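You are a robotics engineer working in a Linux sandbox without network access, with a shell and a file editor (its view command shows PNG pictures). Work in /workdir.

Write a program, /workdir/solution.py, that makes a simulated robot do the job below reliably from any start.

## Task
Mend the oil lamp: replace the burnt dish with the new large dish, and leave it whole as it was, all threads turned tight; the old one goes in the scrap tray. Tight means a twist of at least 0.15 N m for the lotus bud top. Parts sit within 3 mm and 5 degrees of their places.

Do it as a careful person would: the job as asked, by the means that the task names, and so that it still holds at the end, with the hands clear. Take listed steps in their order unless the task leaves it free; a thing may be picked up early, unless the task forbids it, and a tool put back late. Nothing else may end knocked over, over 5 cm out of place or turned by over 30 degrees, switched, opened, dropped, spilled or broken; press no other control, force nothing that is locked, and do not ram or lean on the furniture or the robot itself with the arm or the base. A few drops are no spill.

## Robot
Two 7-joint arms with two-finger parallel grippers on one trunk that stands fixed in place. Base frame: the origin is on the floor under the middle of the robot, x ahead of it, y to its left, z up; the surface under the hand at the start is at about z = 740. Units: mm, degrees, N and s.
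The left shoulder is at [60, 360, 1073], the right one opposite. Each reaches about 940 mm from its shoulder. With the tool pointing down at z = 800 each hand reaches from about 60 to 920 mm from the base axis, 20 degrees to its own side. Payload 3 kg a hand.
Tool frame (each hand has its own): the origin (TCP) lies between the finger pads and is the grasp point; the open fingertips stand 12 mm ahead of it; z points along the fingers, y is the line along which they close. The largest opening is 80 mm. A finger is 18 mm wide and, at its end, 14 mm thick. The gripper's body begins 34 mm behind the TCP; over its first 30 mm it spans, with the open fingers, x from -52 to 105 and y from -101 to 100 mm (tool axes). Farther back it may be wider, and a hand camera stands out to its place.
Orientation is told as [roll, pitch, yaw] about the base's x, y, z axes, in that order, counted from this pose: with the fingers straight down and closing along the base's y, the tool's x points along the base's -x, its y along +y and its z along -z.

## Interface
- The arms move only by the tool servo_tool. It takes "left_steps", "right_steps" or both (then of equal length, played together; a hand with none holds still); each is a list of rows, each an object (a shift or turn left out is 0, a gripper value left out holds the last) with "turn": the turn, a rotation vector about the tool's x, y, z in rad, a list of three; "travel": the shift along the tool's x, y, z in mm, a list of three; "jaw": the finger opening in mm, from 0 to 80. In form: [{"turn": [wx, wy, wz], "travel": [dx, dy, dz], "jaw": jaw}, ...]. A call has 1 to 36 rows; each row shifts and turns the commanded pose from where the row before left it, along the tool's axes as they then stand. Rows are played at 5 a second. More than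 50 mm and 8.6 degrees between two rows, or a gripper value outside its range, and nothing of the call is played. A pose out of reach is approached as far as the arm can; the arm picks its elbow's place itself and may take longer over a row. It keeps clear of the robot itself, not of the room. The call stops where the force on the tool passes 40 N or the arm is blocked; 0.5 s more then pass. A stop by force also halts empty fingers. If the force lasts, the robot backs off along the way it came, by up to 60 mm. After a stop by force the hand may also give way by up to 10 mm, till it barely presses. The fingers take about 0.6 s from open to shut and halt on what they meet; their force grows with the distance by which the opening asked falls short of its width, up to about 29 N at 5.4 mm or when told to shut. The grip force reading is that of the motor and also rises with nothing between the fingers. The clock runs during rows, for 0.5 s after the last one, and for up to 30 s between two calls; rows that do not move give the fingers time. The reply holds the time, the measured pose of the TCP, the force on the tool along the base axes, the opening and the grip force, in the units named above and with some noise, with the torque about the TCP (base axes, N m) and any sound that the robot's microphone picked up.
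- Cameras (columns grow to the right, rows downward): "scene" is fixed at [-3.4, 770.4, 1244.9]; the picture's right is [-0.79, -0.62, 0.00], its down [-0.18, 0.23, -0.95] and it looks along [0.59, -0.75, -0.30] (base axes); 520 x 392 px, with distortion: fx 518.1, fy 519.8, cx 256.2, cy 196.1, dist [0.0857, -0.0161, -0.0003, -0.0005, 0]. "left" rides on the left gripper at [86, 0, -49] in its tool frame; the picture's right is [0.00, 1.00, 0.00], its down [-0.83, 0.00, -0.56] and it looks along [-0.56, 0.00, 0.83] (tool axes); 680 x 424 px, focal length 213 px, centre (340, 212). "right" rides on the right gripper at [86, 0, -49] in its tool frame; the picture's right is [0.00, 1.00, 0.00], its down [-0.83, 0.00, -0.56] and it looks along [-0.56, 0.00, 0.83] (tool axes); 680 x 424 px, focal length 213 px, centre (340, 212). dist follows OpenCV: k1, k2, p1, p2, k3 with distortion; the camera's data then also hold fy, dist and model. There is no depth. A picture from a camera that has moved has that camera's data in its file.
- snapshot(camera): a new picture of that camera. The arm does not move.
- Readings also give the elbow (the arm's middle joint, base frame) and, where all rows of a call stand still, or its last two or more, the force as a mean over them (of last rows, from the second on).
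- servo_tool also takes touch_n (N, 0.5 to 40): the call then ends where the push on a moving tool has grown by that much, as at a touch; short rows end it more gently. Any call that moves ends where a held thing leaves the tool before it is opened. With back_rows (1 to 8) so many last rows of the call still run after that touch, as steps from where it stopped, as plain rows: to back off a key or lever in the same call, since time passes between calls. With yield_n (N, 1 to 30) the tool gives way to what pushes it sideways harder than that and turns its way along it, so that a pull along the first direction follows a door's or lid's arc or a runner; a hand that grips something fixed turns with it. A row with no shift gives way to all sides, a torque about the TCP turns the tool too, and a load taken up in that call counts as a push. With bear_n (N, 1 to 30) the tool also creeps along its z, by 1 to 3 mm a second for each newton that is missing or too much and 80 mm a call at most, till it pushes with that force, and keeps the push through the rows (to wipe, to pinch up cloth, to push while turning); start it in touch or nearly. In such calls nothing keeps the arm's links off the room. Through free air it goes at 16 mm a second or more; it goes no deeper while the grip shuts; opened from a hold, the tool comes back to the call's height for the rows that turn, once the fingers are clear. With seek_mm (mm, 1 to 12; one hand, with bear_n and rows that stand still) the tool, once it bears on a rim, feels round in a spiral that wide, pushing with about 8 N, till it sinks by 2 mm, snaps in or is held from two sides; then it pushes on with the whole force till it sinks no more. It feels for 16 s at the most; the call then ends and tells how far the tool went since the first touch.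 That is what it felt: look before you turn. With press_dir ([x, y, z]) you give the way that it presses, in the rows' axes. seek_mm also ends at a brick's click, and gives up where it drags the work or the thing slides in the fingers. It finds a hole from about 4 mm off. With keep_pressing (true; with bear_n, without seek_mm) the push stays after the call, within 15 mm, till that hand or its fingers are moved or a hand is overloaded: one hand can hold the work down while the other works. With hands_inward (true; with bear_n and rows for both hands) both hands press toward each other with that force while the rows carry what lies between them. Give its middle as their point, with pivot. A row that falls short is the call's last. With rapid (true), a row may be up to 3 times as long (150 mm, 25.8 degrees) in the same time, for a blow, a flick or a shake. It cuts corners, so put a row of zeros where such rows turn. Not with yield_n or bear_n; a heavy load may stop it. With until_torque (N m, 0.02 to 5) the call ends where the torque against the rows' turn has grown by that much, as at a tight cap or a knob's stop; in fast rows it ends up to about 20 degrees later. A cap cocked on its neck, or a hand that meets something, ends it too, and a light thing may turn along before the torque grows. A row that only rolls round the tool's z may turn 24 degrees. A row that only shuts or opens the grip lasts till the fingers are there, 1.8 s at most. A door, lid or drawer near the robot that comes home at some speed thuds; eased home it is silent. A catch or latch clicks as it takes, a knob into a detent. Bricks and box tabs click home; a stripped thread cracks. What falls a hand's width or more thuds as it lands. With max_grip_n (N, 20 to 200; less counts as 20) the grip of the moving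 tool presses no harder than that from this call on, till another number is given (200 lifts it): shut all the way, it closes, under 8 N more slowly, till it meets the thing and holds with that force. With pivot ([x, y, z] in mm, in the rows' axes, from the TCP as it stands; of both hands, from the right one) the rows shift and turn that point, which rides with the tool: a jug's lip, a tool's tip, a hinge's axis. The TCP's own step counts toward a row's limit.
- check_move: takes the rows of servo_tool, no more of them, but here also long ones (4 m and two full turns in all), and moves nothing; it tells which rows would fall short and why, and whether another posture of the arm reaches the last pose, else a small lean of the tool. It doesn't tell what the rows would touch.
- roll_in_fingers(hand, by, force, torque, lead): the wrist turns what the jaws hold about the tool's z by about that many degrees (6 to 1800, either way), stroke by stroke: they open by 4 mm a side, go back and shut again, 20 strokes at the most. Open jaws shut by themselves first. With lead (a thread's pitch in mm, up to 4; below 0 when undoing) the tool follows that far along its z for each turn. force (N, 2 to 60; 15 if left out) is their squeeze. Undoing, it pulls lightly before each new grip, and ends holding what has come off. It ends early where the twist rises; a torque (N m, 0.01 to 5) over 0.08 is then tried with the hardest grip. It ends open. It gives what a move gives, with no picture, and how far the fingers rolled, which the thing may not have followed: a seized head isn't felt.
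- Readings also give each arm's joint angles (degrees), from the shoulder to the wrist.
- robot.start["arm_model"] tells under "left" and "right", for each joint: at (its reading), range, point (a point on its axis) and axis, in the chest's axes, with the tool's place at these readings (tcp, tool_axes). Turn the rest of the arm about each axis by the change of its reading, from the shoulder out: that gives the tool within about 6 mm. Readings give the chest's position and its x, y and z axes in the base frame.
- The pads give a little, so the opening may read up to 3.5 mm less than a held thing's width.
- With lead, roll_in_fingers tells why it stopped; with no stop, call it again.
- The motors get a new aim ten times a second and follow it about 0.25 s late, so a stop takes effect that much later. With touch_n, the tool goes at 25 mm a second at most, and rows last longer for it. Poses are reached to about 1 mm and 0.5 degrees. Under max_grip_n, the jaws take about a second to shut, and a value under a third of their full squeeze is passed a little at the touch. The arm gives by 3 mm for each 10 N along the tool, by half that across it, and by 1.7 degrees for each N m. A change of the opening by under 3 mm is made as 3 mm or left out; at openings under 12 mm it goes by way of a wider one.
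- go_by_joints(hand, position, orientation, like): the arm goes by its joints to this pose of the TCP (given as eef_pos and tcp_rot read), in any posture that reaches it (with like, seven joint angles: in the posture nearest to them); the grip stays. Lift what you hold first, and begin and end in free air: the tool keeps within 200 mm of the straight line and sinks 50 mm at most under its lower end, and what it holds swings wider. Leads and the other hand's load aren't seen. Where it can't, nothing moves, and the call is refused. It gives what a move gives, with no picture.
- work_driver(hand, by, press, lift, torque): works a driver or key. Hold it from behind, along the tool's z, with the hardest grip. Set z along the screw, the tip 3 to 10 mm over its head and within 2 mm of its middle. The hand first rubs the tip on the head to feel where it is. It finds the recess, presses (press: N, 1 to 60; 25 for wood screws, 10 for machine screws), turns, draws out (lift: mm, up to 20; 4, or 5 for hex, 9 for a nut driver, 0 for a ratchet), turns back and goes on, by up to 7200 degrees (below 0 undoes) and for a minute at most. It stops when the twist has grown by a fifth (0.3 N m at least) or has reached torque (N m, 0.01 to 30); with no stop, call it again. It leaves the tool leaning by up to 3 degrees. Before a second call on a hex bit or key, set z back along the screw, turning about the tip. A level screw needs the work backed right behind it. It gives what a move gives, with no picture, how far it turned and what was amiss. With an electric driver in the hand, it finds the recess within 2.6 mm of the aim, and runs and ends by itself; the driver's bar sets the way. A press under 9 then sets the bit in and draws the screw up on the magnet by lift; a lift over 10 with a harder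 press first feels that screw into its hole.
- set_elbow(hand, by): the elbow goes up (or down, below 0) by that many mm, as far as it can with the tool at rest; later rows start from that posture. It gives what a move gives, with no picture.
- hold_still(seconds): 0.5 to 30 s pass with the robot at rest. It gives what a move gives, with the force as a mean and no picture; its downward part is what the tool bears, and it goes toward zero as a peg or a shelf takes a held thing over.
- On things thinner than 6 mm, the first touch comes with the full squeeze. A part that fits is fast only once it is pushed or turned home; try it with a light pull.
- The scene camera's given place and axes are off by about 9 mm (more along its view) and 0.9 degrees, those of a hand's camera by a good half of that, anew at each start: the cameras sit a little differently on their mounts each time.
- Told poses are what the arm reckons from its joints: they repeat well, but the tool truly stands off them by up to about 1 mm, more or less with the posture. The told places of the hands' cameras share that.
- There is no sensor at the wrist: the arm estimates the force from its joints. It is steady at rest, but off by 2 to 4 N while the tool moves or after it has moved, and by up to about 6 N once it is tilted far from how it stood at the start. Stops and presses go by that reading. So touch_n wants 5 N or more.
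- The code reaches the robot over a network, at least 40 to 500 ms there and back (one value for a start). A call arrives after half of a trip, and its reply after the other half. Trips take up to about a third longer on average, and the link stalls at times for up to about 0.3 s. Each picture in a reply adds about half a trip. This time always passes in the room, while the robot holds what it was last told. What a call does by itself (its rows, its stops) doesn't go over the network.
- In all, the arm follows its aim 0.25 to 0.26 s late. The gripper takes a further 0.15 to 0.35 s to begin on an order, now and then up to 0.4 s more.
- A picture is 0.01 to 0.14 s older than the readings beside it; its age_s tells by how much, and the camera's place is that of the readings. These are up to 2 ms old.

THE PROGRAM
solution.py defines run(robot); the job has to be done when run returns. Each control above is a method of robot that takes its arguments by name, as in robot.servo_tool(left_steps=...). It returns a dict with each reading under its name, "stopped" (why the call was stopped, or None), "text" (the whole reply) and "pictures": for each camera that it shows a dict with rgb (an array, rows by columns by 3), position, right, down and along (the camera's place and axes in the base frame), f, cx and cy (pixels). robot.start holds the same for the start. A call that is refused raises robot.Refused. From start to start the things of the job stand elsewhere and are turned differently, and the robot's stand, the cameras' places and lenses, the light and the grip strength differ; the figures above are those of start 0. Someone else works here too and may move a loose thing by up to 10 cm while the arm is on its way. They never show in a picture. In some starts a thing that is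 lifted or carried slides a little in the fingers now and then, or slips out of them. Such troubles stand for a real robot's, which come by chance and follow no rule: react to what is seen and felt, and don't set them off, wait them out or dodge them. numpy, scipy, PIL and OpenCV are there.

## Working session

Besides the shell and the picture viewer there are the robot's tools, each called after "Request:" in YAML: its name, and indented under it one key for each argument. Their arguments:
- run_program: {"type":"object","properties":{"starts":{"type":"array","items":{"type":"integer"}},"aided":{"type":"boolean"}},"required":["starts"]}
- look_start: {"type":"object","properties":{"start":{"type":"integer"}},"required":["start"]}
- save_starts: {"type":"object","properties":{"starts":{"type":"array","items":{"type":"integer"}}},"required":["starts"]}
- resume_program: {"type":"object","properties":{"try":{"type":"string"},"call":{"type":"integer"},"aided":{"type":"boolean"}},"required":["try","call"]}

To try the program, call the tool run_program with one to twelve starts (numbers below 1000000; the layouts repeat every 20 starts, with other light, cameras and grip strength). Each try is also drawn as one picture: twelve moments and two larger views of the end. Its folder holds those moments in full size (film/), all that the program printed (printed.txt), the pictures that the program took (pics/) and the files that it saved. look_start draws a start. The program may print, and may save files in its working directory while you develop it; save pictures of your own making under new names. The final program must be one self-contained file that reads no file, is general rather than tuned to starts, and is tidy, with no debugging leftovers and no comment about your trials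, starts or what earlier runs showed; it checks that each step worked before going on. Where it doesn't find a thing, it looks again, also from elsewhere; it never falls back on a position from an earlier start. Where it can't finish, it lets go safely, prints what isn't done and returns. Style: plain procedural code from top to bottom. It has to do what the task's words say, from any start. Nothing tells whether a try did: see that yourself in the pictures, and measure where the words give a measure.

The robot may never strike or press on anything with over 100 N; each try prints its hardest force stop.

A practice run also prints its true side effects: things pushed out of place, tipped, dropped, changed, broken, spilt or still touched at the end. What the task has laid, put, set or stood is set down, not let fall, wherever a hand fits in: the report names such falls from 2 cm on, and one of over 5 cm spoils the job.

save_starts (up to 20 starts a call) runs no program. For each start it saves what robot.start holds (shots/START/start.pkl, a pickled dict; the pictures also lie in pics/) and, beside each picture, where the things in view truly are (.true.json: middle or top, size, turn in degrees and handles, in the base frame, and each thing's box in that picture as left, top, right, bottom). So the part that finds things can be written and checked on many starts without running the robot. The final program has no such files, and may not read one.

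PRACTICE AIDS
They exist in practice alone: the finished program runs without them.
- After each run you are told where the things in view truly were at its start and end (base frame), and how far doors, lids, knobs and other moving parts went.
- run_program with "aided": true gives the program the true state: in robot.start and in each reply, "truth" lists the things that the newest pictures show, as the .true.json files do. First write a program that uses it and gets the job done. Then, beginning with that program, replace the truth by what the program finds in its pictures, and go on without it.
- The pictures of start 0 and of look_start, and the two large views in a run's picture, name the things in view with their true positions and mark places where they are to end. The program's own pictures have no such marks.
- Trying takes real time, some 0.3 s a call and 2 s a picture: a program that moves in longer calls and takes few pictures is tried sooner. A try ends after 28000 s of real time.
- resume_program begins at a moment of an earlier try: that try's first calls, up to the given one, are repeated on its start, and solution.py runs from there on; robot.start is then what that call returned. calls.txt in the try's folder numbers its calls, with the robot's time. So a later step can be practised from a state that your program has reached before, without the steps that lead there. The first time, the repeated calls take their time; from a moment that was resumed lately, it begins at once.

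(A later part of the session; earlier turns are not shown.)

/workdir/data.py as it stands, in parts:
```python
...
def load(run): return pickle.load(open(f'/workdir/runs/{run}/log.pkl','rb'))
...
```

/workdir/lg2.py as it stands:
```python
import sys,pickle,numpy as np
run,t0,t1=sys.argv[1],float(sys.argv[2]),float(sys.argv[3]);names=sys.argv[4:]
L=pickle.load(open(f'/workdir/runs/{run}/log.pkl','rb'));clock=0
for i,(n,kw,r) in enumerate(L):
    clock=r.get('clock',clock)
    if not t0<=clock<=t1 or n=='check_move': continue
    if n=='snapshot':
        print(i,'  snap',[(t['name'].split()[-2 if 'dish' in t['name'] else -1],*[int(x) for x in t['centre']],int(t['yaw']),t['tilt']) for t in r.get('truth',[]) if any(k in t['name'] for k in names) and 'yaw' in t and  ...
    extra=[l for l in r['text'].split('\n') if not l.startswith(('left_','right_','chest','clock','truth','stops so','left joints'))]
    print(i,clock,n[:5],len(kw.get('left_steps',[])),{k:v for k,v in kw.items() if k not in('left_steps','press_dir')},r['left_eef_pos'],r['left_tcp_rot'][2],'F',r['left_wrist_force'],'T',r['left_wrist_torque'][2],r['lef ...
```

Request:
run_program:
  starts: [101,102,104,105,106,107,108,109]
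  aided: true

```text
start 101: the program ran to its end; ended at 453 s after 269 calls; force stops 0; side effects: none; picture: runs/017_start101/film.png
truly, at the start (base frame, mm): oil lamp foot middle [523.0, 137.0, 830.0], turned 120.0 degrees; lamp stem middle [523.0, 137.0, 793.0], turned 120.0 degrees; large dish middle [712.0, -83.0, 754.0], turned 105.0 degrees; lamp spool middle [523.0, 137.0, 850.0], turned 120.0 degrees; small dish middle [527.0, 139.0, 877.0], turned 120.0 degrees; red enamel bead middle [523.0, 137.0, 900.0], turned 120.0 degrees; lotus bud top middle [523.0, 137.0, 929.0], turned 120.0 degrees; burnt dish middle [528.0, 140.0, 823.0], turned 120.0 degrees; scrap top [521.0, -100.0, 744.0], turned -90.0 degrees; scrap tray middle [521.0, -100.0, 755.0], turned -90.0 degrees
truly, at the end (base frame, mm): oil lamp foot middle [527.0, 138.0, 830.0], turned 119.0 degrees; lamp stem middle [527.0, 137.0, 793.0], turned 119.0 degrees; large dish middle [532.0, 141.0, 823.0], turned 120.0 degrees; lamp spool middle [527.0, 137.0, 850.0], turned 119.0 degrees; small dish middle [531.0, 139.0, 877.0], turned 119.0 degrees; red enamel bead middle [528.0, 138.0, 900.0], turned 126.0 degrees; lotus bud top middle [527.0, 138.0, 929.0], turned -104.0 degrees; burnt dish middle [525.0, -99.0, 758.0], turned 106.0 degrees; scrap top [521.0, -100.0, 744.0], turned -90.0 degrees; scrap tray middle [521.0, -100.0, 755.0], turned -90.0 degrees; oil lamp leaflet middle [923.0, 4.0, 873.0], turned -87.0 degrees
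truly, parts that move: red gift box right inner wall turns from 90 (shut) to 0 (open) degrees: 0 at the start, 0 to 0 on the way, 0 at the end; red gift box right wall top turns from 90 (shut) to 0 (open) degrees: 0 at the start, 0 to 0 on the way, 0 at the end; red gift box right outer wall turns from 90 (shut) to 0 (open) degrees: -0 at the start, -0 to -0 on the way, -0 at the end; red gift box right front ear turns from 90 (shut) to 0 (open) degrees: -0 at the start, -0 to -0 on the way, -0 at the end; red gift box right back ear turns from 90 (shut) to 0 (open) degrees: 0 at the start, 0 to 0 on the way, 0 at the end; red gift box right lid wing turns from 90 (shut) to 0 (open) degrees: 0 at the start, 0 to 0 on the way, 0 at the end; red gift box front wall turns from 90 (shut) to 0 (open) degrees: 0 at the start, 0 to 0 on the way, 0 at the end
The top is tight; after the last steps it still bore up to 0.16 N m

start 102: the program ran to its end; ended at 469 s after 282 calls; force stops 0; side effects: none; picture: runs/017_start102/film.png
truly, at the start (base frame, mm): oil lamp foot middle [497.0, 92.0, 830.0], turned 113.0 degrees; lamp stem middle [497.0, 92.0, 793.0], turned 113.0 degrees; large dish middle [585.0, -121.0, 754.0], turned 96.0 degrees; lamp spool middle [497.0, 92.0, 850.0], turned 113.0 degrees; small dish middle [500.0, 94.0, 877.0], turned 113.0 degrees; red enamel bead middle [497.0, 92.0, 900.0], turned 113.0 degrees; lotus bud top middle [497.0, 92.0, 929.0], turned 113.0 degrees; burnt dish middle [502.0, 95.0, 823.0], turned 113.0 degrees; scrap top [371.0, -150.0, 744.0], turned -90.0 degrees; oil lamp leaflet middle [779.0, 13.0, 873.0], turned -86.0 degrees; red gift box right inner wall middle [404.0, 408.0, 741.0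], turned to 0.0 degrees (shut 90.0, open 0.0); scrap tray middle [371.0, -150.0, 755.0], turned -90.0 degrees; red gift box right wall top middle [404.0, 440.0, 741.0], turned to 0.0 degrees (shut 90.0, open 0.0)
truly, at the end (base frame, mm): oil lamp foot middle [497.0, 93.0, 830.0], turned 111.0 degrees; lamp stem middle [497.0, 93.0, 793.0], turned 111.0 degrees; large dish middle [500.0, 88.0, 823.0], turned 39.0 degrees; lamp spool middle [497.0, 93.0, 850.0], turned 119.0 degrees; small dish middle [500.0, 94.0, 877.0], turned 110.0 degrees; red enamel bead middle [497.0, 93.0, 900.0], turned 111.0 degrees; lotus bud top middle [497.0, 93.0, 929.0], turned -125.0 degrees; burnt dish middle [381.0, -150.0, 758.0], turned 98.0 degrees; scrap top [371.0, -150.0, 744.0], turned -90.0 degrees; scrap tray middle [371.0, -150.0, 755.0], turned -90.0 degrees; oil lamp leaflet middle [779.0, 13.0, 873.0], turned -86.0 degrees
truly, parts that move: red gift box right inner wall turns from 90 (shut) to 0 (open) degrees: 0 at the start, 0 to 0 on the way, 0 at the end; red gift box right wall top turns from 90 (shut) to 0 (open) degrees: 0 at the start, 0 to 0 on the way, 0 at the end; red gift box right back ear turns from 90 (shut) to 0 (open) degrees: 0 at the start, 0 to 0 on the way, 0 at the end; red gift box right lid wing turns from 90 (shut) to 0 (open) degrees: 0 at the start, 0 to 0 on the way, 0 at the end; red gift box right outer wall turns from 90 (shut) to 0 (open) degrees: -0 at the start, -0 to -0 on the way, -0 at the end; red gift box right front ear turns from 90 (shut) to 0 (open) degrees: -0 at the start, -0 to -0 on the way, -0 at the end; red gift box back wall turns from 90 (shut) to 0 (open) degrees: -0 at the start, -0 to -0 on the way, -0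 at the end; red gift box lid turns from 90 (shut) to 0 (open) degrees: -0 at the start, -0 to -0 on the way, -0 at the end
The top is tight; after the last steps it still bore up to 0.24 N m

start 104: the program ran to its end; ended at 239 s after 151 calls; force stops 12, the hardest at 61 N; side effects: none; picture: runs/017_start104/film.png
truly, at the start (base frame, mm): oil lamp foot middle [445.0, 161.0, 830.0], turned 123.0 degrees; large dish middle [596.0, -37.0, 754.0], turned 111.0 degrees; lamp spool middle [445.0, 161.0, 850.0], turned 123.0 degrees; small dish middle [449.0, 164.0, 877.0], turned 123.0 degrees; red enamel bead middle [445.0, 161.0, 900.0], turned 123.0 degrees; lotus bud top middle [445.0, 161.0, 929.0], turned 123.0 degrees; burnt dish middle [450.0, 165.0, 823.0], turned 123.0 degrees; scrap top [371.0, -100.0, 744.0], turned -90.0 degrees; scrap tray middle [371.0, -100.0, 755.0], turned -90.0 degrees
truly, at the end (base frame, mm): oil lamp foot middle [446.0, 161.0, 830.0], turned 124.0 degrees; lamp stem middle [446.0, 161.0, 793.0], turned 125.0 degrees; large dish middle [596.0, -37.0, 754.0], turned 111.0 degrees; lamp spool middle [446.0, 161.0, 850.0], turned 130.0 degrees; small dish middle [449.0, 164.0, 877.0], turned 130.0 degrees; red enamel bead middle [540.0, 340.0, 749.0], turned 148.0 degrees; lotus bud top middle [600.0, 221.0, 760.0], turned -27.0 degrees; burnt dish middle [451.0, 164.0, 823.0], turned 125.0 degrees; scrap top [371.0, -100.0, 744.0], turned -90.0 degrees; scrap tray middle [371.0, -100.0, 755.0], turned -90.0 degrees; oil lamp leaflet middle [800.0, 92.0, 873.0], turned -95.0 degrees
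truly, parts that move: red gift box right inner wall turns from 90 (shut) to 0 (open) degrees: 0 at the start, 0 to 0 on the way, 0 at the end; red gift box right wall top turns from 90 (shut) to 0 (open) degrees: 0 at the start, 0 to 0 on the way, 0 at the end; red gift box right back ear turns from 90 (shut) to 0 (open) degrees: 0 at the start, 0 to 0 on the way, 0 at the end; red gift box right lid wing turns from 90 (shut) to 0 (open) degrees: 0 at the start, 0 to 0 on the way, 0 at the end; red gift box right outer wall turns from 90 (shut) to 0 (open) degrees: -0 at the start, -0 to -0 on the way, -0 at the end; red gift box right front ear turns from 90 (shut) to 0 (open) degrees: -0 at the start, -0 to -0 on the way, -0 at the end; red gift box lid turns from 90 (shut) to 0 (open) degrees: -0 at the start, -0 to -0 on the way, -0 at the end; red gift box back wall turns from 90 (shut) to 0 (open) degrees: -0 at the start, -0 to -0 on the way, -0 at the end
Mishap: stopped in row 4 (left hand): the held thing left the tool; the commanded pose is now the measured one
Mishap: stopped in row 10 (left hand): the force on the tool passed its limit at 49 N (the readings are from after the stop); the commanded pose is now the measured one
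Mishap: stopped in row 10 (left hand): the force on the tool passed its limit at 44 N (the readings are from after the stop); the commanded pose is now the measured one
Mishap: stopped in row 10 (left hand): the force on the tool passed its limit at 52 N (the readings are from after the stop); the commanded pose is now the measured one
Mishap: stopped in row 10 (left hand): the force on the tool passed its limit at 43 N (the readings are from after the stop); the commanded pose is now the measured one
Mishap: stopped in row 10 (left hand): the force on the tool passed its limit at 44 N (the readings are from after the stop); the commanded pose is now the measured one
Mishap: stopped in row 10 (left hand): the force on the tool passed its limit at 44 N (the readings are from after the stop); the commanded pose is now the measured one
Mishap: stopped in row 10 (left hand): the force on the tool passed its limit at 61 N (the readings are from after the stop); the commanded pose is now the measured one
Mishap: stopped in row 10 (left hand): the force on the tool passed its limit at 58 N (the readings are from after the stop); the commanded pose is now the measured one
Mishap: stopped in row 10 (left hand): the force on the tool passed its limit at 42 N (the readings are from after the stop); the commanded pose is now the measured one
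Mishap: stopped in row 10 (left hand): the force on the tool passed its limit at 44 N (the readings are from after the stop); the commanded pose is now the measured one
Mishap: stopped in row 10 (left hand): the force on the tool passed its limit at 45 N (the readings are from after the stop); the commanded pose is now the measured one
Mishap: stopped in row 10 (left hand): the force on the tool passed its limit at 44 N (the readings are from after the stop); the commanded pose is now the measured one
Stopped, as too much has gone wrong. Not done: the large is not on the lamp, the small is not on the lamp, the bead is not on the lamp, the top is not on the lamp, the top is not tight, the burnt dish is not in the tray.

start 105: the program ran to its end; ended at 517 s after 281 calls; force stops 0; side effects: none; picture: runs/017_start105/film.png
truly, at the start (base frame, mm): oil lamp foot middle [604.0, 209.0, 830.0], turned 72.0 degrees; lamp stem middle [604.0, 209.0, 793.0], turned 72.0 degrees; large dish middle [577.0, -20.0, 754.0], turned 90.0 degrees; lamp spool middle [604.0, 209.0, 850.0], turned 72.0 degrees; small dish middle [607.0, 207.0, 877.0], turned 72.0 degrees; red enamel bead middle [604.0, 209.0, 900.0], turned 72.0 degrees; lotus bud top middle [604.0, 209.0, 929.0], turned 72.0 degrees; burnt dish middle [609.0, 207.0, 823.0], turned 72.0 degrees; scrap top [421.0, -100.0, 744.0], turned -90.0 degrees; red gift box right inner wall middle [454.0, 458.0, 741.0], turned to 0.0 degrees (shut 90.0, open 0.0); scrap tray middle [421.0, -100.0, 755.0], turned -90.0 degrees; red gift box right wall top middle [454.0, 490.0, 741.0], turned to 0.0 degrees (shut 90.0, open 0.0); red gift box right back ear middle [535.0, 531.0, 741.0],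 turned to 0.0 degrees (shut 90.0, open 0.0); red gift box right lid wing middle [619.0, 542.0, 741.0], turned to 0.0 degrees (shut 90.0, open 0.0); red gift box right outer wall middle [454.0, 522.0, 741.0], turned to -0.0 degrees (shut 90.0, open 0.0); red gift box right front ear middle [372.0, 531.0, 741.0], turned to -0.0 degrees (shut 90.0, open 0.0)
truly, at the end (base frame, mm): oil lamp foot middle [604.0, 208.0, 830.0], turned 72.0 degrees; lamp stem middle [604.0, 208.0, 793.0], turned 72.0 degrees; large dish middle [608.0, 213.0, 823.0], turned 143.0 degrees; lamp spool middle [604.0, 209.0, 850.0], turned 61.0 degrees; small dish middle [609.0, 207.0, 877.0], turned 71.0 degrees; red enamel bead middle [605.0, 209.0, 900.0], turned 80.0 degrees; lotus bud top middle [604.0, 208.0, 929.0], turned -157.0 degrees; burnt dish middle [427.0, -105.0, 758.0], turned 42.0 degrees; scrap top [421.0, -100.0, 744.0], turned -90.0 degrees; scrap tray middle [421.0, -100.0, 755.0], turned -90.0 degrees; oil lamp leaflet middle [850.0, 64.0, 873.0], turned -86.0 degrees
truly, parts that move: red gift box right inner wall turns from 90 (shut) to 0 (open) degrees: 0 at the start, 0 to 0 on the way, 0 at the end; red gift box right wall top turns from 90 (shut) to 0 (open) degrees: 0 at the start, 0 to 0 on the way, 0 at the end; red gift box right back ear turns from 90 (shut) to 0 (open) degrees: 0 at the start, 0 to 0 on the way, 0 at the end; red gift box right lid wing turns from 90 (shut) to 0 (open) degrees: 0 at the start, 0 to 0 on the way, 0 at the end; red gift box right outer wall turns from 90 (shut) to 0 (open) degrees: -0 at the start, -0 to -0 on the way, -0 at the end; red gift box right front ear turns from 90 (shut) to 0 (open) degrees: -0 at the start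, -0 to -0 on the way, -0 at the end; red gift box back wall turns from 90 (shut) to 0 (open) degrees: -0 at the start, -0 to -0 on the way, -0 at the end; red gift box tuck flap turns from 90 (shut) to 0 (open) degrees: -0 at the start, -0 to -0 on the way, -0 at the end
The top is tight; after the last steps it still bore up to 0.18 N m

start 106: the program ran to its end; ended at 496 s after 284 calls; force stops 0; side effects: none; picture: runs/017_start106/film.png
truly, at the start (base frame, mm): oil lamp foot middle [425.0, 102.0, 830.0], turned 124.0 degrees; lamp stem middle [425.0, 102.0, 793.0], turned 124.0 degrees; large dish middle [562.0, -186.0, 754.0], turned 85.0 degrees; lamp spool middle [425.0, 102.0, 850.0], turned 124.0 degrees; small dish middle [429.0, 104.0, 877.0], turned 124.0 degrees; red enamel bead middle [425.0, 102.0, 900.0], turned 124.0 degrees; lotus bud top middle [425.0, 102.0, 929.0], turned 124.0 degrees; burnt dish middle [430.0, 105.0, 823.0], turned 124.0 degrees; scrap top [371.0, -200.0, 744.0], turned -90.0 degrees; scrap tray middle [371.0, -200.0, 755.0], turned -90.0 degrees
truly, at the end (base frame, mm): oil lamp foot middle [427.0, 102.0, 830.0], turned 121.0 degrees; lamp stem middle [427.0, 101.0, 793.0], turned 121.0 degrees; large dish middle [432.0, 98.0, 823.0], turned 49.0 degrees; lamp spool middle [427.0, 101.0, 850.0], turned 126.0 degrees; small dish middle [431.0, 103.0, 877.0], turned 120.0 degrees; red enamel bead middle [427.0, 101.0, 900.0], turned 127.0 degrees; lotus bud top middle [427.0, 102.0, 929.0], turned -109.0 degrees; burnt dish middle [382.0, -201.0, 758.0], turned 106.0 degrees; scrap top [371.0, -200.0, 744.0], turned -90.0 degrees; scrap tray middle [371.0, -200.0, 755.0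], turned -90.0 degrees; oil lamp leaflet middle [770.0, 51.0, 873.0], turned -92.0 degrees
truly, parts that move: red gift box right back ear turns from 90 (shut) to 0 (open) degrees: 0 at the start, 0 to 0 on the way, 0 at the end; red gift box right inner wall turns from 90 (shut) to 0 (open) degrees: 0 at the start, 0 to 0 on the way, 0 at the end; red gift box right lid wing turns from 90 (shut) to 0 (open) degrees: 0 at the start, 0 to 0 on the way, 0 at the end; red gift box right wall top turns from 90 (shut) to 0 (open) degrees: 0 at the start, 0 to 0 on the way, 0 at the end; red gift box right outer wall turns from 90 (shut) to 0 (open) degrees: -0 at the start, -0 to -0 on the way, -0 at the end; red gift box back wall turns from 90 (shut) to 0 (open) degrees: -0 at the start, -0 to -0 on the way, -0 at the end; red gift box lid turns from 90 (shut) to 0 (open) degrees: -0 at the start, -0 to -0 on the way, -0 at the end; red gift box right front ear turns from 90 (shut) to 0 (open) degrees: -0 at the start, -0 to -0 on the way, -0 at the end
The top is tight; after the last steps it still bore up to 0.24 N m

start 107: the program ran to its end; ended at 467 s after 271 calls; force stops 0; side effects: none; picture: runs/017_start107/film.png
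truly, at the start (base frame, mm): oil lamp foot middle [576.0, 184.0, 830.0], turned 80.0 degrees; lamp stem middle [576.0, 184.0, 793.0], turned 80.0 degrees; large dish middle [579.0, 29.0, 754.0], turned 98.0 degrees; lamp spool middle [576.0, 184.0, 850.0], turned 80.0 degrees; small dish middle [580.0, 183.0, 877.0], turned 80.0 degrees; red enamel bead middle [576.0, 184.0, 900.0], turned 80.0 degrees; lotus bud top middle [576.0, 184.0, 929.0], turned 80.0 degrees; burnt dish middle [582.0, 183.0, 823.0], turned 80.0 degrees; scrap top [371.0, -100.0, 744.0], turned -90.0 degrees; scrap tray middle [371.0, -100.0, 755.0], turned -90.0 degrees; red gift box right inner wall middle [403.0, 459.0, 741.0], turned to 0.0 degrees (shut 90.0, open 0.0); red gift box right wall top middle [403.0, 490.0, 741.0], turned to 0.0 degrees (shut 90.0, open 0.0); red gift box right back ear middle [485.0, 532.0, 741.0], turned to 0.0 degrees (shut 90.0, open 0.0); red gift box right outer wall middle [403.0, 523.0, 741.0], turned to -0.0 degrees (shut 90.0, open 0.0); red gift box right lid wing middle [568.0, 542.0, 741.0], turned to 0.0 degrees (shut 90.0, open 0.0); red gift box right front ear middle [322.0, 532.0, 741.0], turned to -0.0 degrees (shut 90.0, open 0.0)
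truly, at the end (base frame, mm): oil lamp foot middle [577.0, 183.0, 830.0], turned 79.0 degrees; lamp stem middle [577.0, 183.0, 793.0], turned 79.0 degrees; large dish middle [580.0, 188.0, 823.0], turned 150.0 degrees; lamp spool middle [577.0, 183.0, 850.0], turned 79.0 degrees; small dish middle [581.0, 182.0, 877.0], turned 78.0 degrees; red enamel bead middle [577.0, 183.0, 900.0], turned 86.0 degrees; lotus bud top middle [577.0, 183.0, 929.0], turned -156.0 degrees; burnt dish middle [380.0, -105.0, 758.0], turned 50.0 degrees; scrap top [371.0, -100.0, 744.0], turned -90.0 degrees; scrap tray middle [371.0, -100.0, 755.0], turned -90.0 degrees
truly, parts that move: red gift box right inner wall turns from 90 (shut) to 0 (open) degrees: 0 at the start, 0 to 0 on the way, 0 at the end; red gift box right wall top turns from 90 (shut) to 0 (open) degrees: 0 at the start, 0 to 0 on the way, 0 at the end; red gift box right back ear turns from 90 (shut) to 0 (open) degrees: 0 at the start, 0 to 0 on the way, 0 at the end; red gift box right outer wall turns from 90 (shut) to 0 (open) degrees: -0 at the start, -0 to -0 on the way, -0 at the end; red gift box right lid wing turns from 90 (shut) to 0 (open) degrees: 0 at the start, 0 to 0 on the way, 0 at the end; red gift box right front ear turns from 90 (shut) to 0 (open) degrees: -0 at the start, -0 to -0 on the way, -0 at the end; red gift box back wall turns from 90 (shut) to 0 (open) degrees: -0 at the start, -0 to -0 on the way, -0 at the end; red gift box tuck flap turns from 90 (shut) to 0 (open) degrees: -0 at the start, -0 to -0 on the way, -0 at the end
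The top is tight; after the last steps it still bore up to 0.23 N m

start 108: the program ran to its end; ended at 229 s after 167 calls; force stops 0; side effects: none; picture: runs/017_start108/film.png
truly, at the start (base frame, mm): oil lamp foot middle [447.0, 199.0, 830.0], turned 106.0 degrees; large dish middle [614.0, -61.0, 754.0], turned 103.0 degrees; lamp spool middle [447.0, 199.0, 850.0], turned 106.0 degrees; small dish middle [451.0, 200.0, 877.0], turned 106.0 degrees; red enamel bead middle [447.0, 199.0, 900.0], turned 106.0 degrees; lotus bud top middle [447.0, 199.0, 929.0], turned 106.0 degrees; burnt dish middle [453.0, 201.0, 823.0], turned 106.0 degrees; scrap top [421.0, -50.0, 744.0], turned -90.0 degrees; red gift box right inner wall middle [454.0, 508.0, 741.0], turned to 0.0 degrees (shut 90.0, open 0.0); red gift box right wall top middle [454.0, 540.0, 741.0], turned to 0.0 degrees (shut 90.0, open 0.0); red gift box right outer wall middle [454.0, 572.0, 741.0], turned to -0.0 degrees (shut 90.0, open 0.0); red gift box right front ear middle [372.0, 581.0, 741.0], turned to -0.0 degrees (shut 90.0, open 0.0); red gift box right back ear middle [535.0, 581.0, 741.0], turned to 0.0 degrees (shut 90.0, open 0.0)
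truly, at the end (base frame, mm): oil lamp foot middle [446.0, 200.0, 830.0], turned 105.0 degrees; lamp stem middle [446.0, 200.0, 793.0], turned 106.0 degrees; large dish middle [614.0, -61.0, 754.0], turned 103.0 degrees; lamp spool middle [446.0, 200.0, 850.0], turned 107.0 degrees; small dish middle [450.0, 201.0, 877.0], turned 107.0 degrees; red enamel bead middle [446.0, 200.0, 900.0], turned 107.0 degrees; lotus bud top middle [621.0, 220.0, 760.0], turned -65.0 degrees; burnt dish middle [452.0, 202.0, 823.0], turned 106.0 degrees; scrap top [421.0, -50.0, 744.0], turned -90.0 degrees; scrap tray middle [421.0, -50.0, 755.0], turned -90.0 degrees
truly, parts that move: red gift box right inner wall turns from 90 (shut) to 0 (open) degrees: 0 at the start, 0 to 0 on the way, 0 at the end; red gift box right wall top turns from 90 (shut) to 0 (open) degrees: 0 at the start, 0 to 0 on the way, 0 at the end; red gift box right outer wall turns from 90 (shut) to 0 (open) degrees: -0 at the start, -0 to -0 on the way, -0 at the end; red gift box right front ear turns from 90 (shut) to 0 (open) degrees: -0 at the start, -0 to -0 on the way, -0 at the end; red gift box right back ear turns from 90 (shut) to 0 (open) degrees: 0 at the start, 0 to 0 on the way, 0 at the end; red gift box right lid wing turns from 90 (shut) to 0 (open) degrees: 0 at the start, 0 to 0 on the way, 0 at the end
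Mishap: stopped in row 4 (left hand): the held thing left the tool; the commanded pose is now the measured one
Mishap: the fingers missed the small
Mishap: the fingers missed the small
Mishap: the fingers missed the small
Mishap: the fingers missed the small
Mishap: the fingers missed the small
Mishap: the fingers missed the small
Mishap: the fingers missed the small
Mishap: the fingers missed the small
Mishap: the fingers missed the small
Mishap: the fingers missed the small
Mishap: the fingers missed the small
Mishap: the fingers missed the small
Stopped, as too much has gone wrong. Not done: the large is not on the lamp, the bead is not on the lamp, the top is not on the lamp, the top is not tight, the burnt dish is not in the tray.

start 109: the program ran to its end; ended at 507 s after 280 calls; force stops 0; side effects: none; picture: runs/017_start109/film.png
truly, at the start (base frame, mm): oil lamp foot middle [375.0, 163.0, 830.0], turned 120.0 degrees; lamp stem middle [375.0, 163.0, 793.0], turned 120.0 degrees; large dish middle [590.0, -114.0, 754.0], turned 89.0 degrees; lamp spool middle [375.0, 163.0, 850.0], turned 120.0 degrees; small dish middle [379.0, 165.0, 877.0], turned 120.0 degrees; red enamel bead middle [375.0, 163.0, 900.0], turned 120.0 degrees; lotus bud top middle [375.0, 163.0, 929.0], turned 120.0 degrees; burnt dish middle [381.0, 166.0, 823.0], turned 120.0 degrees; scrap top [397.0, -163.0, 744.0], turned 110.0 degrees; oil lamp leaflet middle [761.0, -4.0, 873.0], turned -89.0 degrees; red gift box right back ear middle [485.0, 482.0, 741.0], turned to 0.0 degrees (shut 90.0, open 0.0); red gift box right inner wall middle [403.0, 409.0, 741.0], turned to 0.0 degrees (shut 90.0, open 0.0); red gift box right lid wing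 middle [568.0, 492.0, 741.0], turned to 0.0 degrees (shut 90.0, open 0.0); red gift box right wall top middle [403.0, 440.0, 741.0], turned to 0.0 degrees (shut 90.0, open 0.0); red gift box right outer wall middle [403.0, 473.0, 741.0], turned to -0.0 degrees (shut 90.0, open 0.0)
truly, at the end (base frame, mm): oil lamp foot middle [375.0, 162.0, 830.0], turned 119.0 degrees; lamp stem middle [375.0, 162.0, 793.0], turned 119.0 degrees; large dish middle [369.0, 163.0, 823.0], turned -97.0 degrees; lamp spool middle [375.0, 163.0, 850.0], turned 129.0 degrees; small dish middle [378.0, 165.0, 877.0], turned 118.0 degrees; red enamel bead middle [375.0, 163.0, 900.0], turned 122.0 degrees; lotus bud top middle [375.0, 162.0, 929.0], turned -106.0 degrees; burnt dish middle [407.0, -160.0, 758.0], turned 115.0 degrees; scrap top [397.0, -163.0, 744.0], turned 110.0 degrees; scrap tray middle [397.0, -163.0, 755.0], turned 110.0 degrees; oil lamp leaflet middle [761.0, -4.0, 873.0], turned -89.0 degrees
truly, parts that move: red gift box right back ear turns from 90 (shut) to 0 (open) degrees: 0 at the start, 0 to 0 on the way, 0 at the end; red gift box right inner wall turns from 90 (shut) to 0 (open) degrees: 0 at the start, 0 to 0 on the way, 0 at the end; red gift box right lid wing turns from 90 (shut) to 0 (open) degrees: 0 at the start, 0 to 0 on the way, 0 at the end; red gift box right wall top turns from 90 (shut) to 0 (open) degrees: 0 at the start, 0 to 0 on the way, 0 at the end; red gift box right outer wall turns from 90 (shut) to 0 (open) degrees: -0 at the start, -0 to -0 on the way, -0 at the end; red gift box right front ear turns from 90 (shut) to 0 (open) degrees: -0 at the start, -0 to -0 on the way, -0 at the end; red gift box back wall turns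 from 90 (shut) to 0 (open) degrees: -0 at the start, -0 to -0 on the way, -0 at the end; red gift box front wall turns from 90 (shut) to 0 (open) degrees: 0 at the start, 0 to 0 on the way, 0 at the end
The top is tight; after the last steps it still bore up to 0.18 N m
```

```bash
cd /workdir; for s in 104 108; do echo == $s; cut -c1-160 runs/017_start$s/out.txt | grep -A24 "took top" | tail -n +5 | head -24; done; for s in 101 102 105 106 107 109; do echo == $s; grep -E "twist|SLID|RAISED|False s|STOP|not bare" runs/017_start$s/out.txt | cut -c1-110; done
```

```text
== 104
 119.4   locate top True s0.53 err [0.5, -1.2, 0.0] yaw -27.0 tilt 0.0/0
 119.4 LAID top table call 70
 119.4   choose [445.3, 160.4, 904.0] b247 l0
 122.3   locate lamp True s0.60 err [0.3, -0.5, -0.0] yaw -0.4 tilt 0.0/0
 124.6   locate lamp True s0.52 err [0.7, -0.3, -0.0] yaw -0.3 tilt 0.0/0
 127.8 took bead call 77
 127.8   choose [539.9, 339.7, 753.0] b249 l0
 130.7   hold  s0.69/0.74 fit err [-0.9, -0.4, -1.8] yaw -0.0 tilt 0.5/0 | kept err [-0.9, -0.4, -0.6] yaw -0.0 tilt 0.6/0 gap 27.5
 134.9   feel True 745.0 [540.1, 339.7, 753.3] [1.7, 0.5, 1.4]
 138.5   locate bead True s0.91 err [-0.5, -1.7, 0.1] yaw 2.0 tilt 0.0/0
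 138.5 LAID bead table call 86
 138.5   choose [445.7, 160.7, 892.0] b275 l40
 141.6   locate lamp True s0.70 err [0.2, -0.5, -0.0] yaw -0.5 tilt 0.0/0
 144.1   locate lamp True s0.73 err [0.1, -1.0, -0.0] yaw -0.2 tilt 0.0/0
 145.6   STOP stopped in row 4 (left hand): the held thing left the tool; the commanded pose is now the measured one
 146.7 take RAISED stopped in row 4 (left hand): the held thing left the tool; the commanded pose is now the 
 148.8   locate small False s0.00 
 151.1   locate small True s0.38 err [29.7, 4.8, -123.0] yaw -1.1 tilt 0.0/0
 151.1 found small False call 97
 151.1   choose [445.1, 160.0, 854.0] b275 l40
 153.9   locate lamp True s0.34 err [1.2, 0.3, -0.0] yaw -0.3 tilt 0.0/0
== 108
 127.0   locate top True s0.52 err [-1.7, -0.7, 0.0] yaw -9.0 tilt 0.0/0
 127.0 LAID top table call 73
 127.0   choose [446.8, 199.6, 904.0] b247 l0
 130.1   locate lamp True s0.59 err [-0.5, 0.5, 0.0] yaw 0.4 tilt 0.0/0
 132.5   locate lamp True s0.52 err [-0.2, 1.0, 0.0] yaw 0.6 tilt 0.0/0
 134.2   STOP stopped in row 4 (left hand): the held thing left the tool; the commanded pose is now the measured one
 135.5 take RAISED stopped in row 4 (left hand): the held thing left the tool; the commanded pose is now the 
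 138.2   locate bead True s0.44 err [368.2, 384.5, -151.0] yaw -15.0 tilt 0.0/0
 138.2 found bead False call 82
 138.2   choose [446.8, 200.0, 892.0] b275 l40
 141.1   locate lamp True s0.64 err [-0.5, 0.3, 0.0] yaw 0.6 tilt 0.0/0
 143.7   locate lamp True s0.64 err [-0.5, 0.3, 0.0] yaw 0.3 tilt 0.0/0
 146.6 close_on RAISED the fingers missed the small
 146.6 take RAISED the fingers missed the small
 146.6   choose [446.5, 199.3, 892.0] b275 l40
 148.4   locate lamp True s0.66 err [-0.7, 0.5, 0.0] yaw -0.4 tilt 0.0/0
 151.0   locate lamp True s0.69 err [-0.5, 0.3, 0.0] yaw -0.8 tilt 0.0/0
 153.7 close_on RAISED the fingers missed the small
 153.7 take RAISED the fingers missed the small
 153.7   choose [446.5, 199.3, 892.0] b275 l40
 155.6   locate lamp True s0.65 err [-0.9, -0.5, 0.0] yaw 0.3 tilt 0.0/0
== 101
 258.3   STOP stopped in row 3 (left hand): it sank and bears again, or is held from two sides; the commanded 
 309.1   STOP stopped in row 3 (left hand): it sank and bears again, or is held from two sides; the commanded 
 416.6   twist 0.11 past 45 grip 32.2 true [121.0, 27.0]
 427.6   twist 0.15 past 52 grip 31.7 true [121.0, -93.0]
 439.2   twist 0.16 past 59 grip 31.9 true [121.0, -98.0]
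== 102
 280.7   STOP stopped in row 3 (left hand): it sank and bears again, or is held from two sides; the commanded 
 311.6   STOP stopped in row 3 (left hand): it sank and bears again, or is held from two sides; the commanded 
 421.6   twist 0.16 past 45 grip 31.0 true [113.0, 21.0]
 429.8   twist 0.18 past 52 grip 30.9 true [113.0, -104.0]
 438.5   twist 0.17 past 59 grip 29.9 true [113.0, -109.0]
 446.7   twist 0.24 past 66 grip 30.7 true [113.0, -114.0]
 455.2   twist 0.19 past 73 grip 30.4 true [113.0, -120.0]
== 105
 264.1   locate spool False s0.57 
 329.4   STOP stopped in row 3 (left hand): it sank and bears again, or is held from two sides; the commanded 
 450.9   twist 0.14 past 45 grip 30.2 true [72.0, -23.0]
 463.0   twist 0.17 past 52 grip 29.7 true [72.0, -146.0]
 474.6   twist 0.18 past 59 grip 29.9 true [72.0, -152.0]
 486.6   twist 0.15 past 66 grip 29.5 true [72.0, -156.0]
 498.6   twist 0.14 past 73 grip 29.5 true [72.0, -157.0]
== 106
 335.4   STOP stopped in row 3 (left hand): it sank and bears again, or is held from two sides; the commanded 
 358.6   STOP stopped in row 3 (left hand): it sank and bears again, or is held from two sides; the commanded 
 442.0   twist 0.13 past 45 grip 35.3 true [124.0, 39.0]
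 452.0   twist 0.22 past 52 grip 34.5 true [124.0, -87.0]
 461.8   twist 0.16 past 59 grip 34.5 true [124.0, -93.0]
 470.2   twist 0.23 past 66 grip 35.2 true [124.0, -98.0]
 480.3   twist 0.24 past 73 grip 35.0 true [123.0, -104.0]
== 107
 301.9   STOP stopped in row 3 (left hand): it sank and bears again, or is held from two sides; the commanded 
 429.1   twist 0.18 past 45 grip 30.1 true [80.0, -20.0]
 439.5   twist 0.23 past 52 grip 29.8 true [80.0, -145.0]
 449.9   twist 0.22 past 59 grip 29.6 true [80.0, -152.0]
== 109
 453.6   twist 0.17 past 45 grip 25.1 true [120.0, 24.0]
 464.1   twist 0.17 past 52 grip 25.1 true [120.0, -98.0]
 473.6   twist 0.18 past 59 grip 25.0 true [119.0, -102.0]
 482.7   twist 0.15 past 66 grip 24.7 true [119.0, -106.0]
 491.7   twist 0.12 past 73 grip 25.0 true [119.0, -106.0]
```

```bash
cd /workdir && python lg2.py 017_start104 143 152 small | cut -c1-330; python lg2.py 017_start108 131 139 bead | cut -c1-330;  python lg2.py 017_start101 128 139 bead | cut -c1-330; grep -n "left the tool" runs/014_start0/out.txt | cut -c1-150
```

```text
90 144.1 servo 8 {} [445.2, 160.4, 891.7] 67.6 F [-0.9, 1.3, 3.7] T 0.13 36.2 
91   snap [('small', 449, 163, 877, 124, 0)]
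92 145.6 servo 1 {} [445.2, 160.3, 891.8] 67.6 F [-0.4, 1.0, 2.8] T 0.14 22.8 
93 146.7 servo 5 {} [445.0, 160.4, 957.5] 67.6 F [0.5, 0.6, 0.2] T 0.16 0.0 stopped in row 4 (left hand): the held thing left the tool; the commanded pose is now the measured one
94 148.8 servo 7 {} [445.4, 270.8, 1060.2] 71.9 F [0.4, 2.2, 1.9] T 0.22 0.0 
95   snap [('small', 449, 163, 877, 124, 0)]
96 151.1 servo 4 {} [444.5, 159.7, 1059.7] 57.3 F [-0.1, 1.9, 1.2] T 0.19 0.0 
97   snap [('small', 449, 163, 877, 124, 0)]
77 132.5 servo 7 {} [446.6, 199.4, 903.9] 44.4 F [0.4, -0.1, 0.4] T 0.03 41.5 
78   snap [('bead', 447, 199, 900, 106, 0)]
79 134.2 servo 1 {} [446.7, 199.3, 904.1] 44.4 F [-0.1, 0.0, 0.3] T 0.04 27.3 
80 135.5 servo 5 {} [446.2, 199.4, 969.0] 44.4 F [-0.9, 0.1, -1.3] T -0.03 0.0 stopped in row 4 (left hand): the held thing left the tool; the commanded pose is now the measured one
81 138.2 servo 10 {} [446.8, 310.5, 1059.5] 77.3 F [-1.0, -0.8, 0.3] T -0.13 0.0 
82   snap [('bead', 448, 200, 900, 105, 0)]
70 129.4 servo 4 {} [701.2, 140.7, 822.0] 49.7 F [-1.3, -1.1, -0.5] T -0.24 38.3 
71   snap [('bead', 525, 137, 900, 122, 0)]
73 132.7 servo 10 {} [524.8, 137.4, 964.8] 41.2 F [-0.3, -1.3, -1.6] T -0.13 41.2 
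74   snap [('bead', 525, 137, 900, 122, 0)]
75 135.1 servo 7 {} [525.1, 137.0, 903.2] 41.2 F [0.6, -1.7, 0.2] T -0.23 41.2 
76   snap [('bead', 525, 137, 900, 122, 0)]
77 136.9 servo 1 {} [525.1, 137.1, 903.4] 41.3 F [-0.2, -1.6, -0.2] T -0.14 27.4 
78 138.6 servo 5 {} [525.1, 137.0, 969.3] 41.3 F [0.5, -1.0, -2.3] T -0.17 27.4 
28: 143.8   STOP stopped in row 5 (left hand): the held thing left the tool; the commanded pose is now the measured one
29: 145.6 take RAISED stopped in row 5 (left hand): the held thing left the tool; the commanded pose is now the 
```

```bash
cd /workdir && grep -B4 -A8 "spool False" runs/017_start105/out.txt | cut -c1-140; python - <<'E'
import pickle,numpy as np
for s in (101,102,105,106,107,109):
    L=pickle.load(open(f'runs/017_start{s}/log.pkl','rb'));last={};clock=0;out=[]
    for i,(n,kw,r) in enumerate(L):
        clock=r.get('clock',clock)
        if n=='snapshot':
            for t in r['truth']:
                if t['name'] in('oil lamp foot','scrap','large dish'):
                    c=np.array(t.get('centre',t.get('top')))
                    if t['name'] in last and np.linalg.norm(c-last[t['name']])>1.5 and (t['name']!='large dish' or c[2]<756): out.append((i,clock,t['name'][:5],(c-last[t['name']]).tolist()))
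                    last[t['name']]=c
    print(s,out)
E
for s in 101 102 105 106 107 109; do echo == $s; awk '/took large/{f=1} f' runs/017_start$s/out.txt | grep -E "feel" | head -11 | awk '{printf "%s %s %s| ", $1, $4, $7}'; echo; done
```

```text
 254.9   feel True 825.5 [604.6, 208.5, 833.2] [-0.6, -0.3, 1.4]
 260.6   sits True s0.69 err [1.2, -2.5, 0.0] yaw 0.5 tilt 0.0/0 rel -0.6
 260.6 PUT large call 151
 260.6   choose [601.1, 359.3, 757.0] b275 l40
 264.1   locate spool False s0.57 
 267.7   locate spool True s0.64 err [1.4, -2.7, 0.0] yaw 11.0 tilt 0.0/0
 267.7   choose [644.4, 418.3, 757.0] b275 l40
 271.2   locate spool True s0.63 err [0.2, -0.5, 0.0] yaw 11.0 tilt 0.0/0
 273.8   locate spool True s0.67 err [-0.1, -0.4, 0.0] yaw 11.0 tilt 0.0/0
 275.7 took spool call 162
 275.7   choose [604.2, 207.5, 853.9] b278 l40
 278.7   hold  s0.77/0.78 fit err [-0.5, -0.4, 0.1] yaw 11.2 tilt 0.5/0 | kept err [-0.5, -0.3, 0.1] yaw 11.2 tilt 0.7/0 gap 22.5
 278.7   locate lamp True s0.58 err [0.3, -1.5, -0.0] yaw -0.9 tilt 0.0/0
101 []
102 []
105 []
106 []
107 []
109 []
== 101
238.9 825.0 832.8]| 258.3 845.8 936.7]| 263.5 845.8 921.8]| 267.4 845.8 853.8]| 285.5 884.0 934.6]| 286.7 884.0 933.7]| 289.6 884.0 892.0]| 309.1 895.9 933.9]| 316.9 895.9 904.4]| 334.2 926.2 934.1]| 
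== 102
239.1 824.8 836.2]| 263.2 846.3 854.2]| 280.7 883.9 949.5]| 288.2 883.9 924.6]| 289.9 883.9 913.3]| 291.9 883.9 892.6]| 311.6 895.9 932.1]| 320.5 895.9 903.7]| 337.1 925.1 933.1]| 
== 105
249.9 825.5 929.2]| 254.9 825.5 833.2]| 286.6 845.9 853.6]| 307.7 884.2 892.1]| 329.4 896.3 933.2]| 336.6 896.3 904.0]| 354.4 925.8 933.6]| 
== 106
260.8 825.2 833.0]| 278.5 845.7 936.7]| 289.3 845.7 853.8]| 304.9 883.4 948.0]| 317.5 883.4 890.6]| 335.4 896.1 933.3]| 343.1 896.1 903.9]| 358.6 925.4 938.3]| 363.2 925.4 933.4]| 
== 107
231.4 824.8 832.9]| 250.7 845.5 935.7]| 263.4 845.5 853.5]| 280.6 884.1 934.0]| 283.3 884.1 892.3]| 301.9 896.3 933.6]| 309.2 896.3 904.8]| 325.1 925.3 937.4]| 343.9 925.3 933.1]| 
== 109
263.7 825.5 833.0]| 288.5 846.1 854.1]| 307.8 884.3 949.1]| 321.5 884.3 891.0]| 344.8 896.0 903.5]| 364.0 924.6 932.8]| 
```

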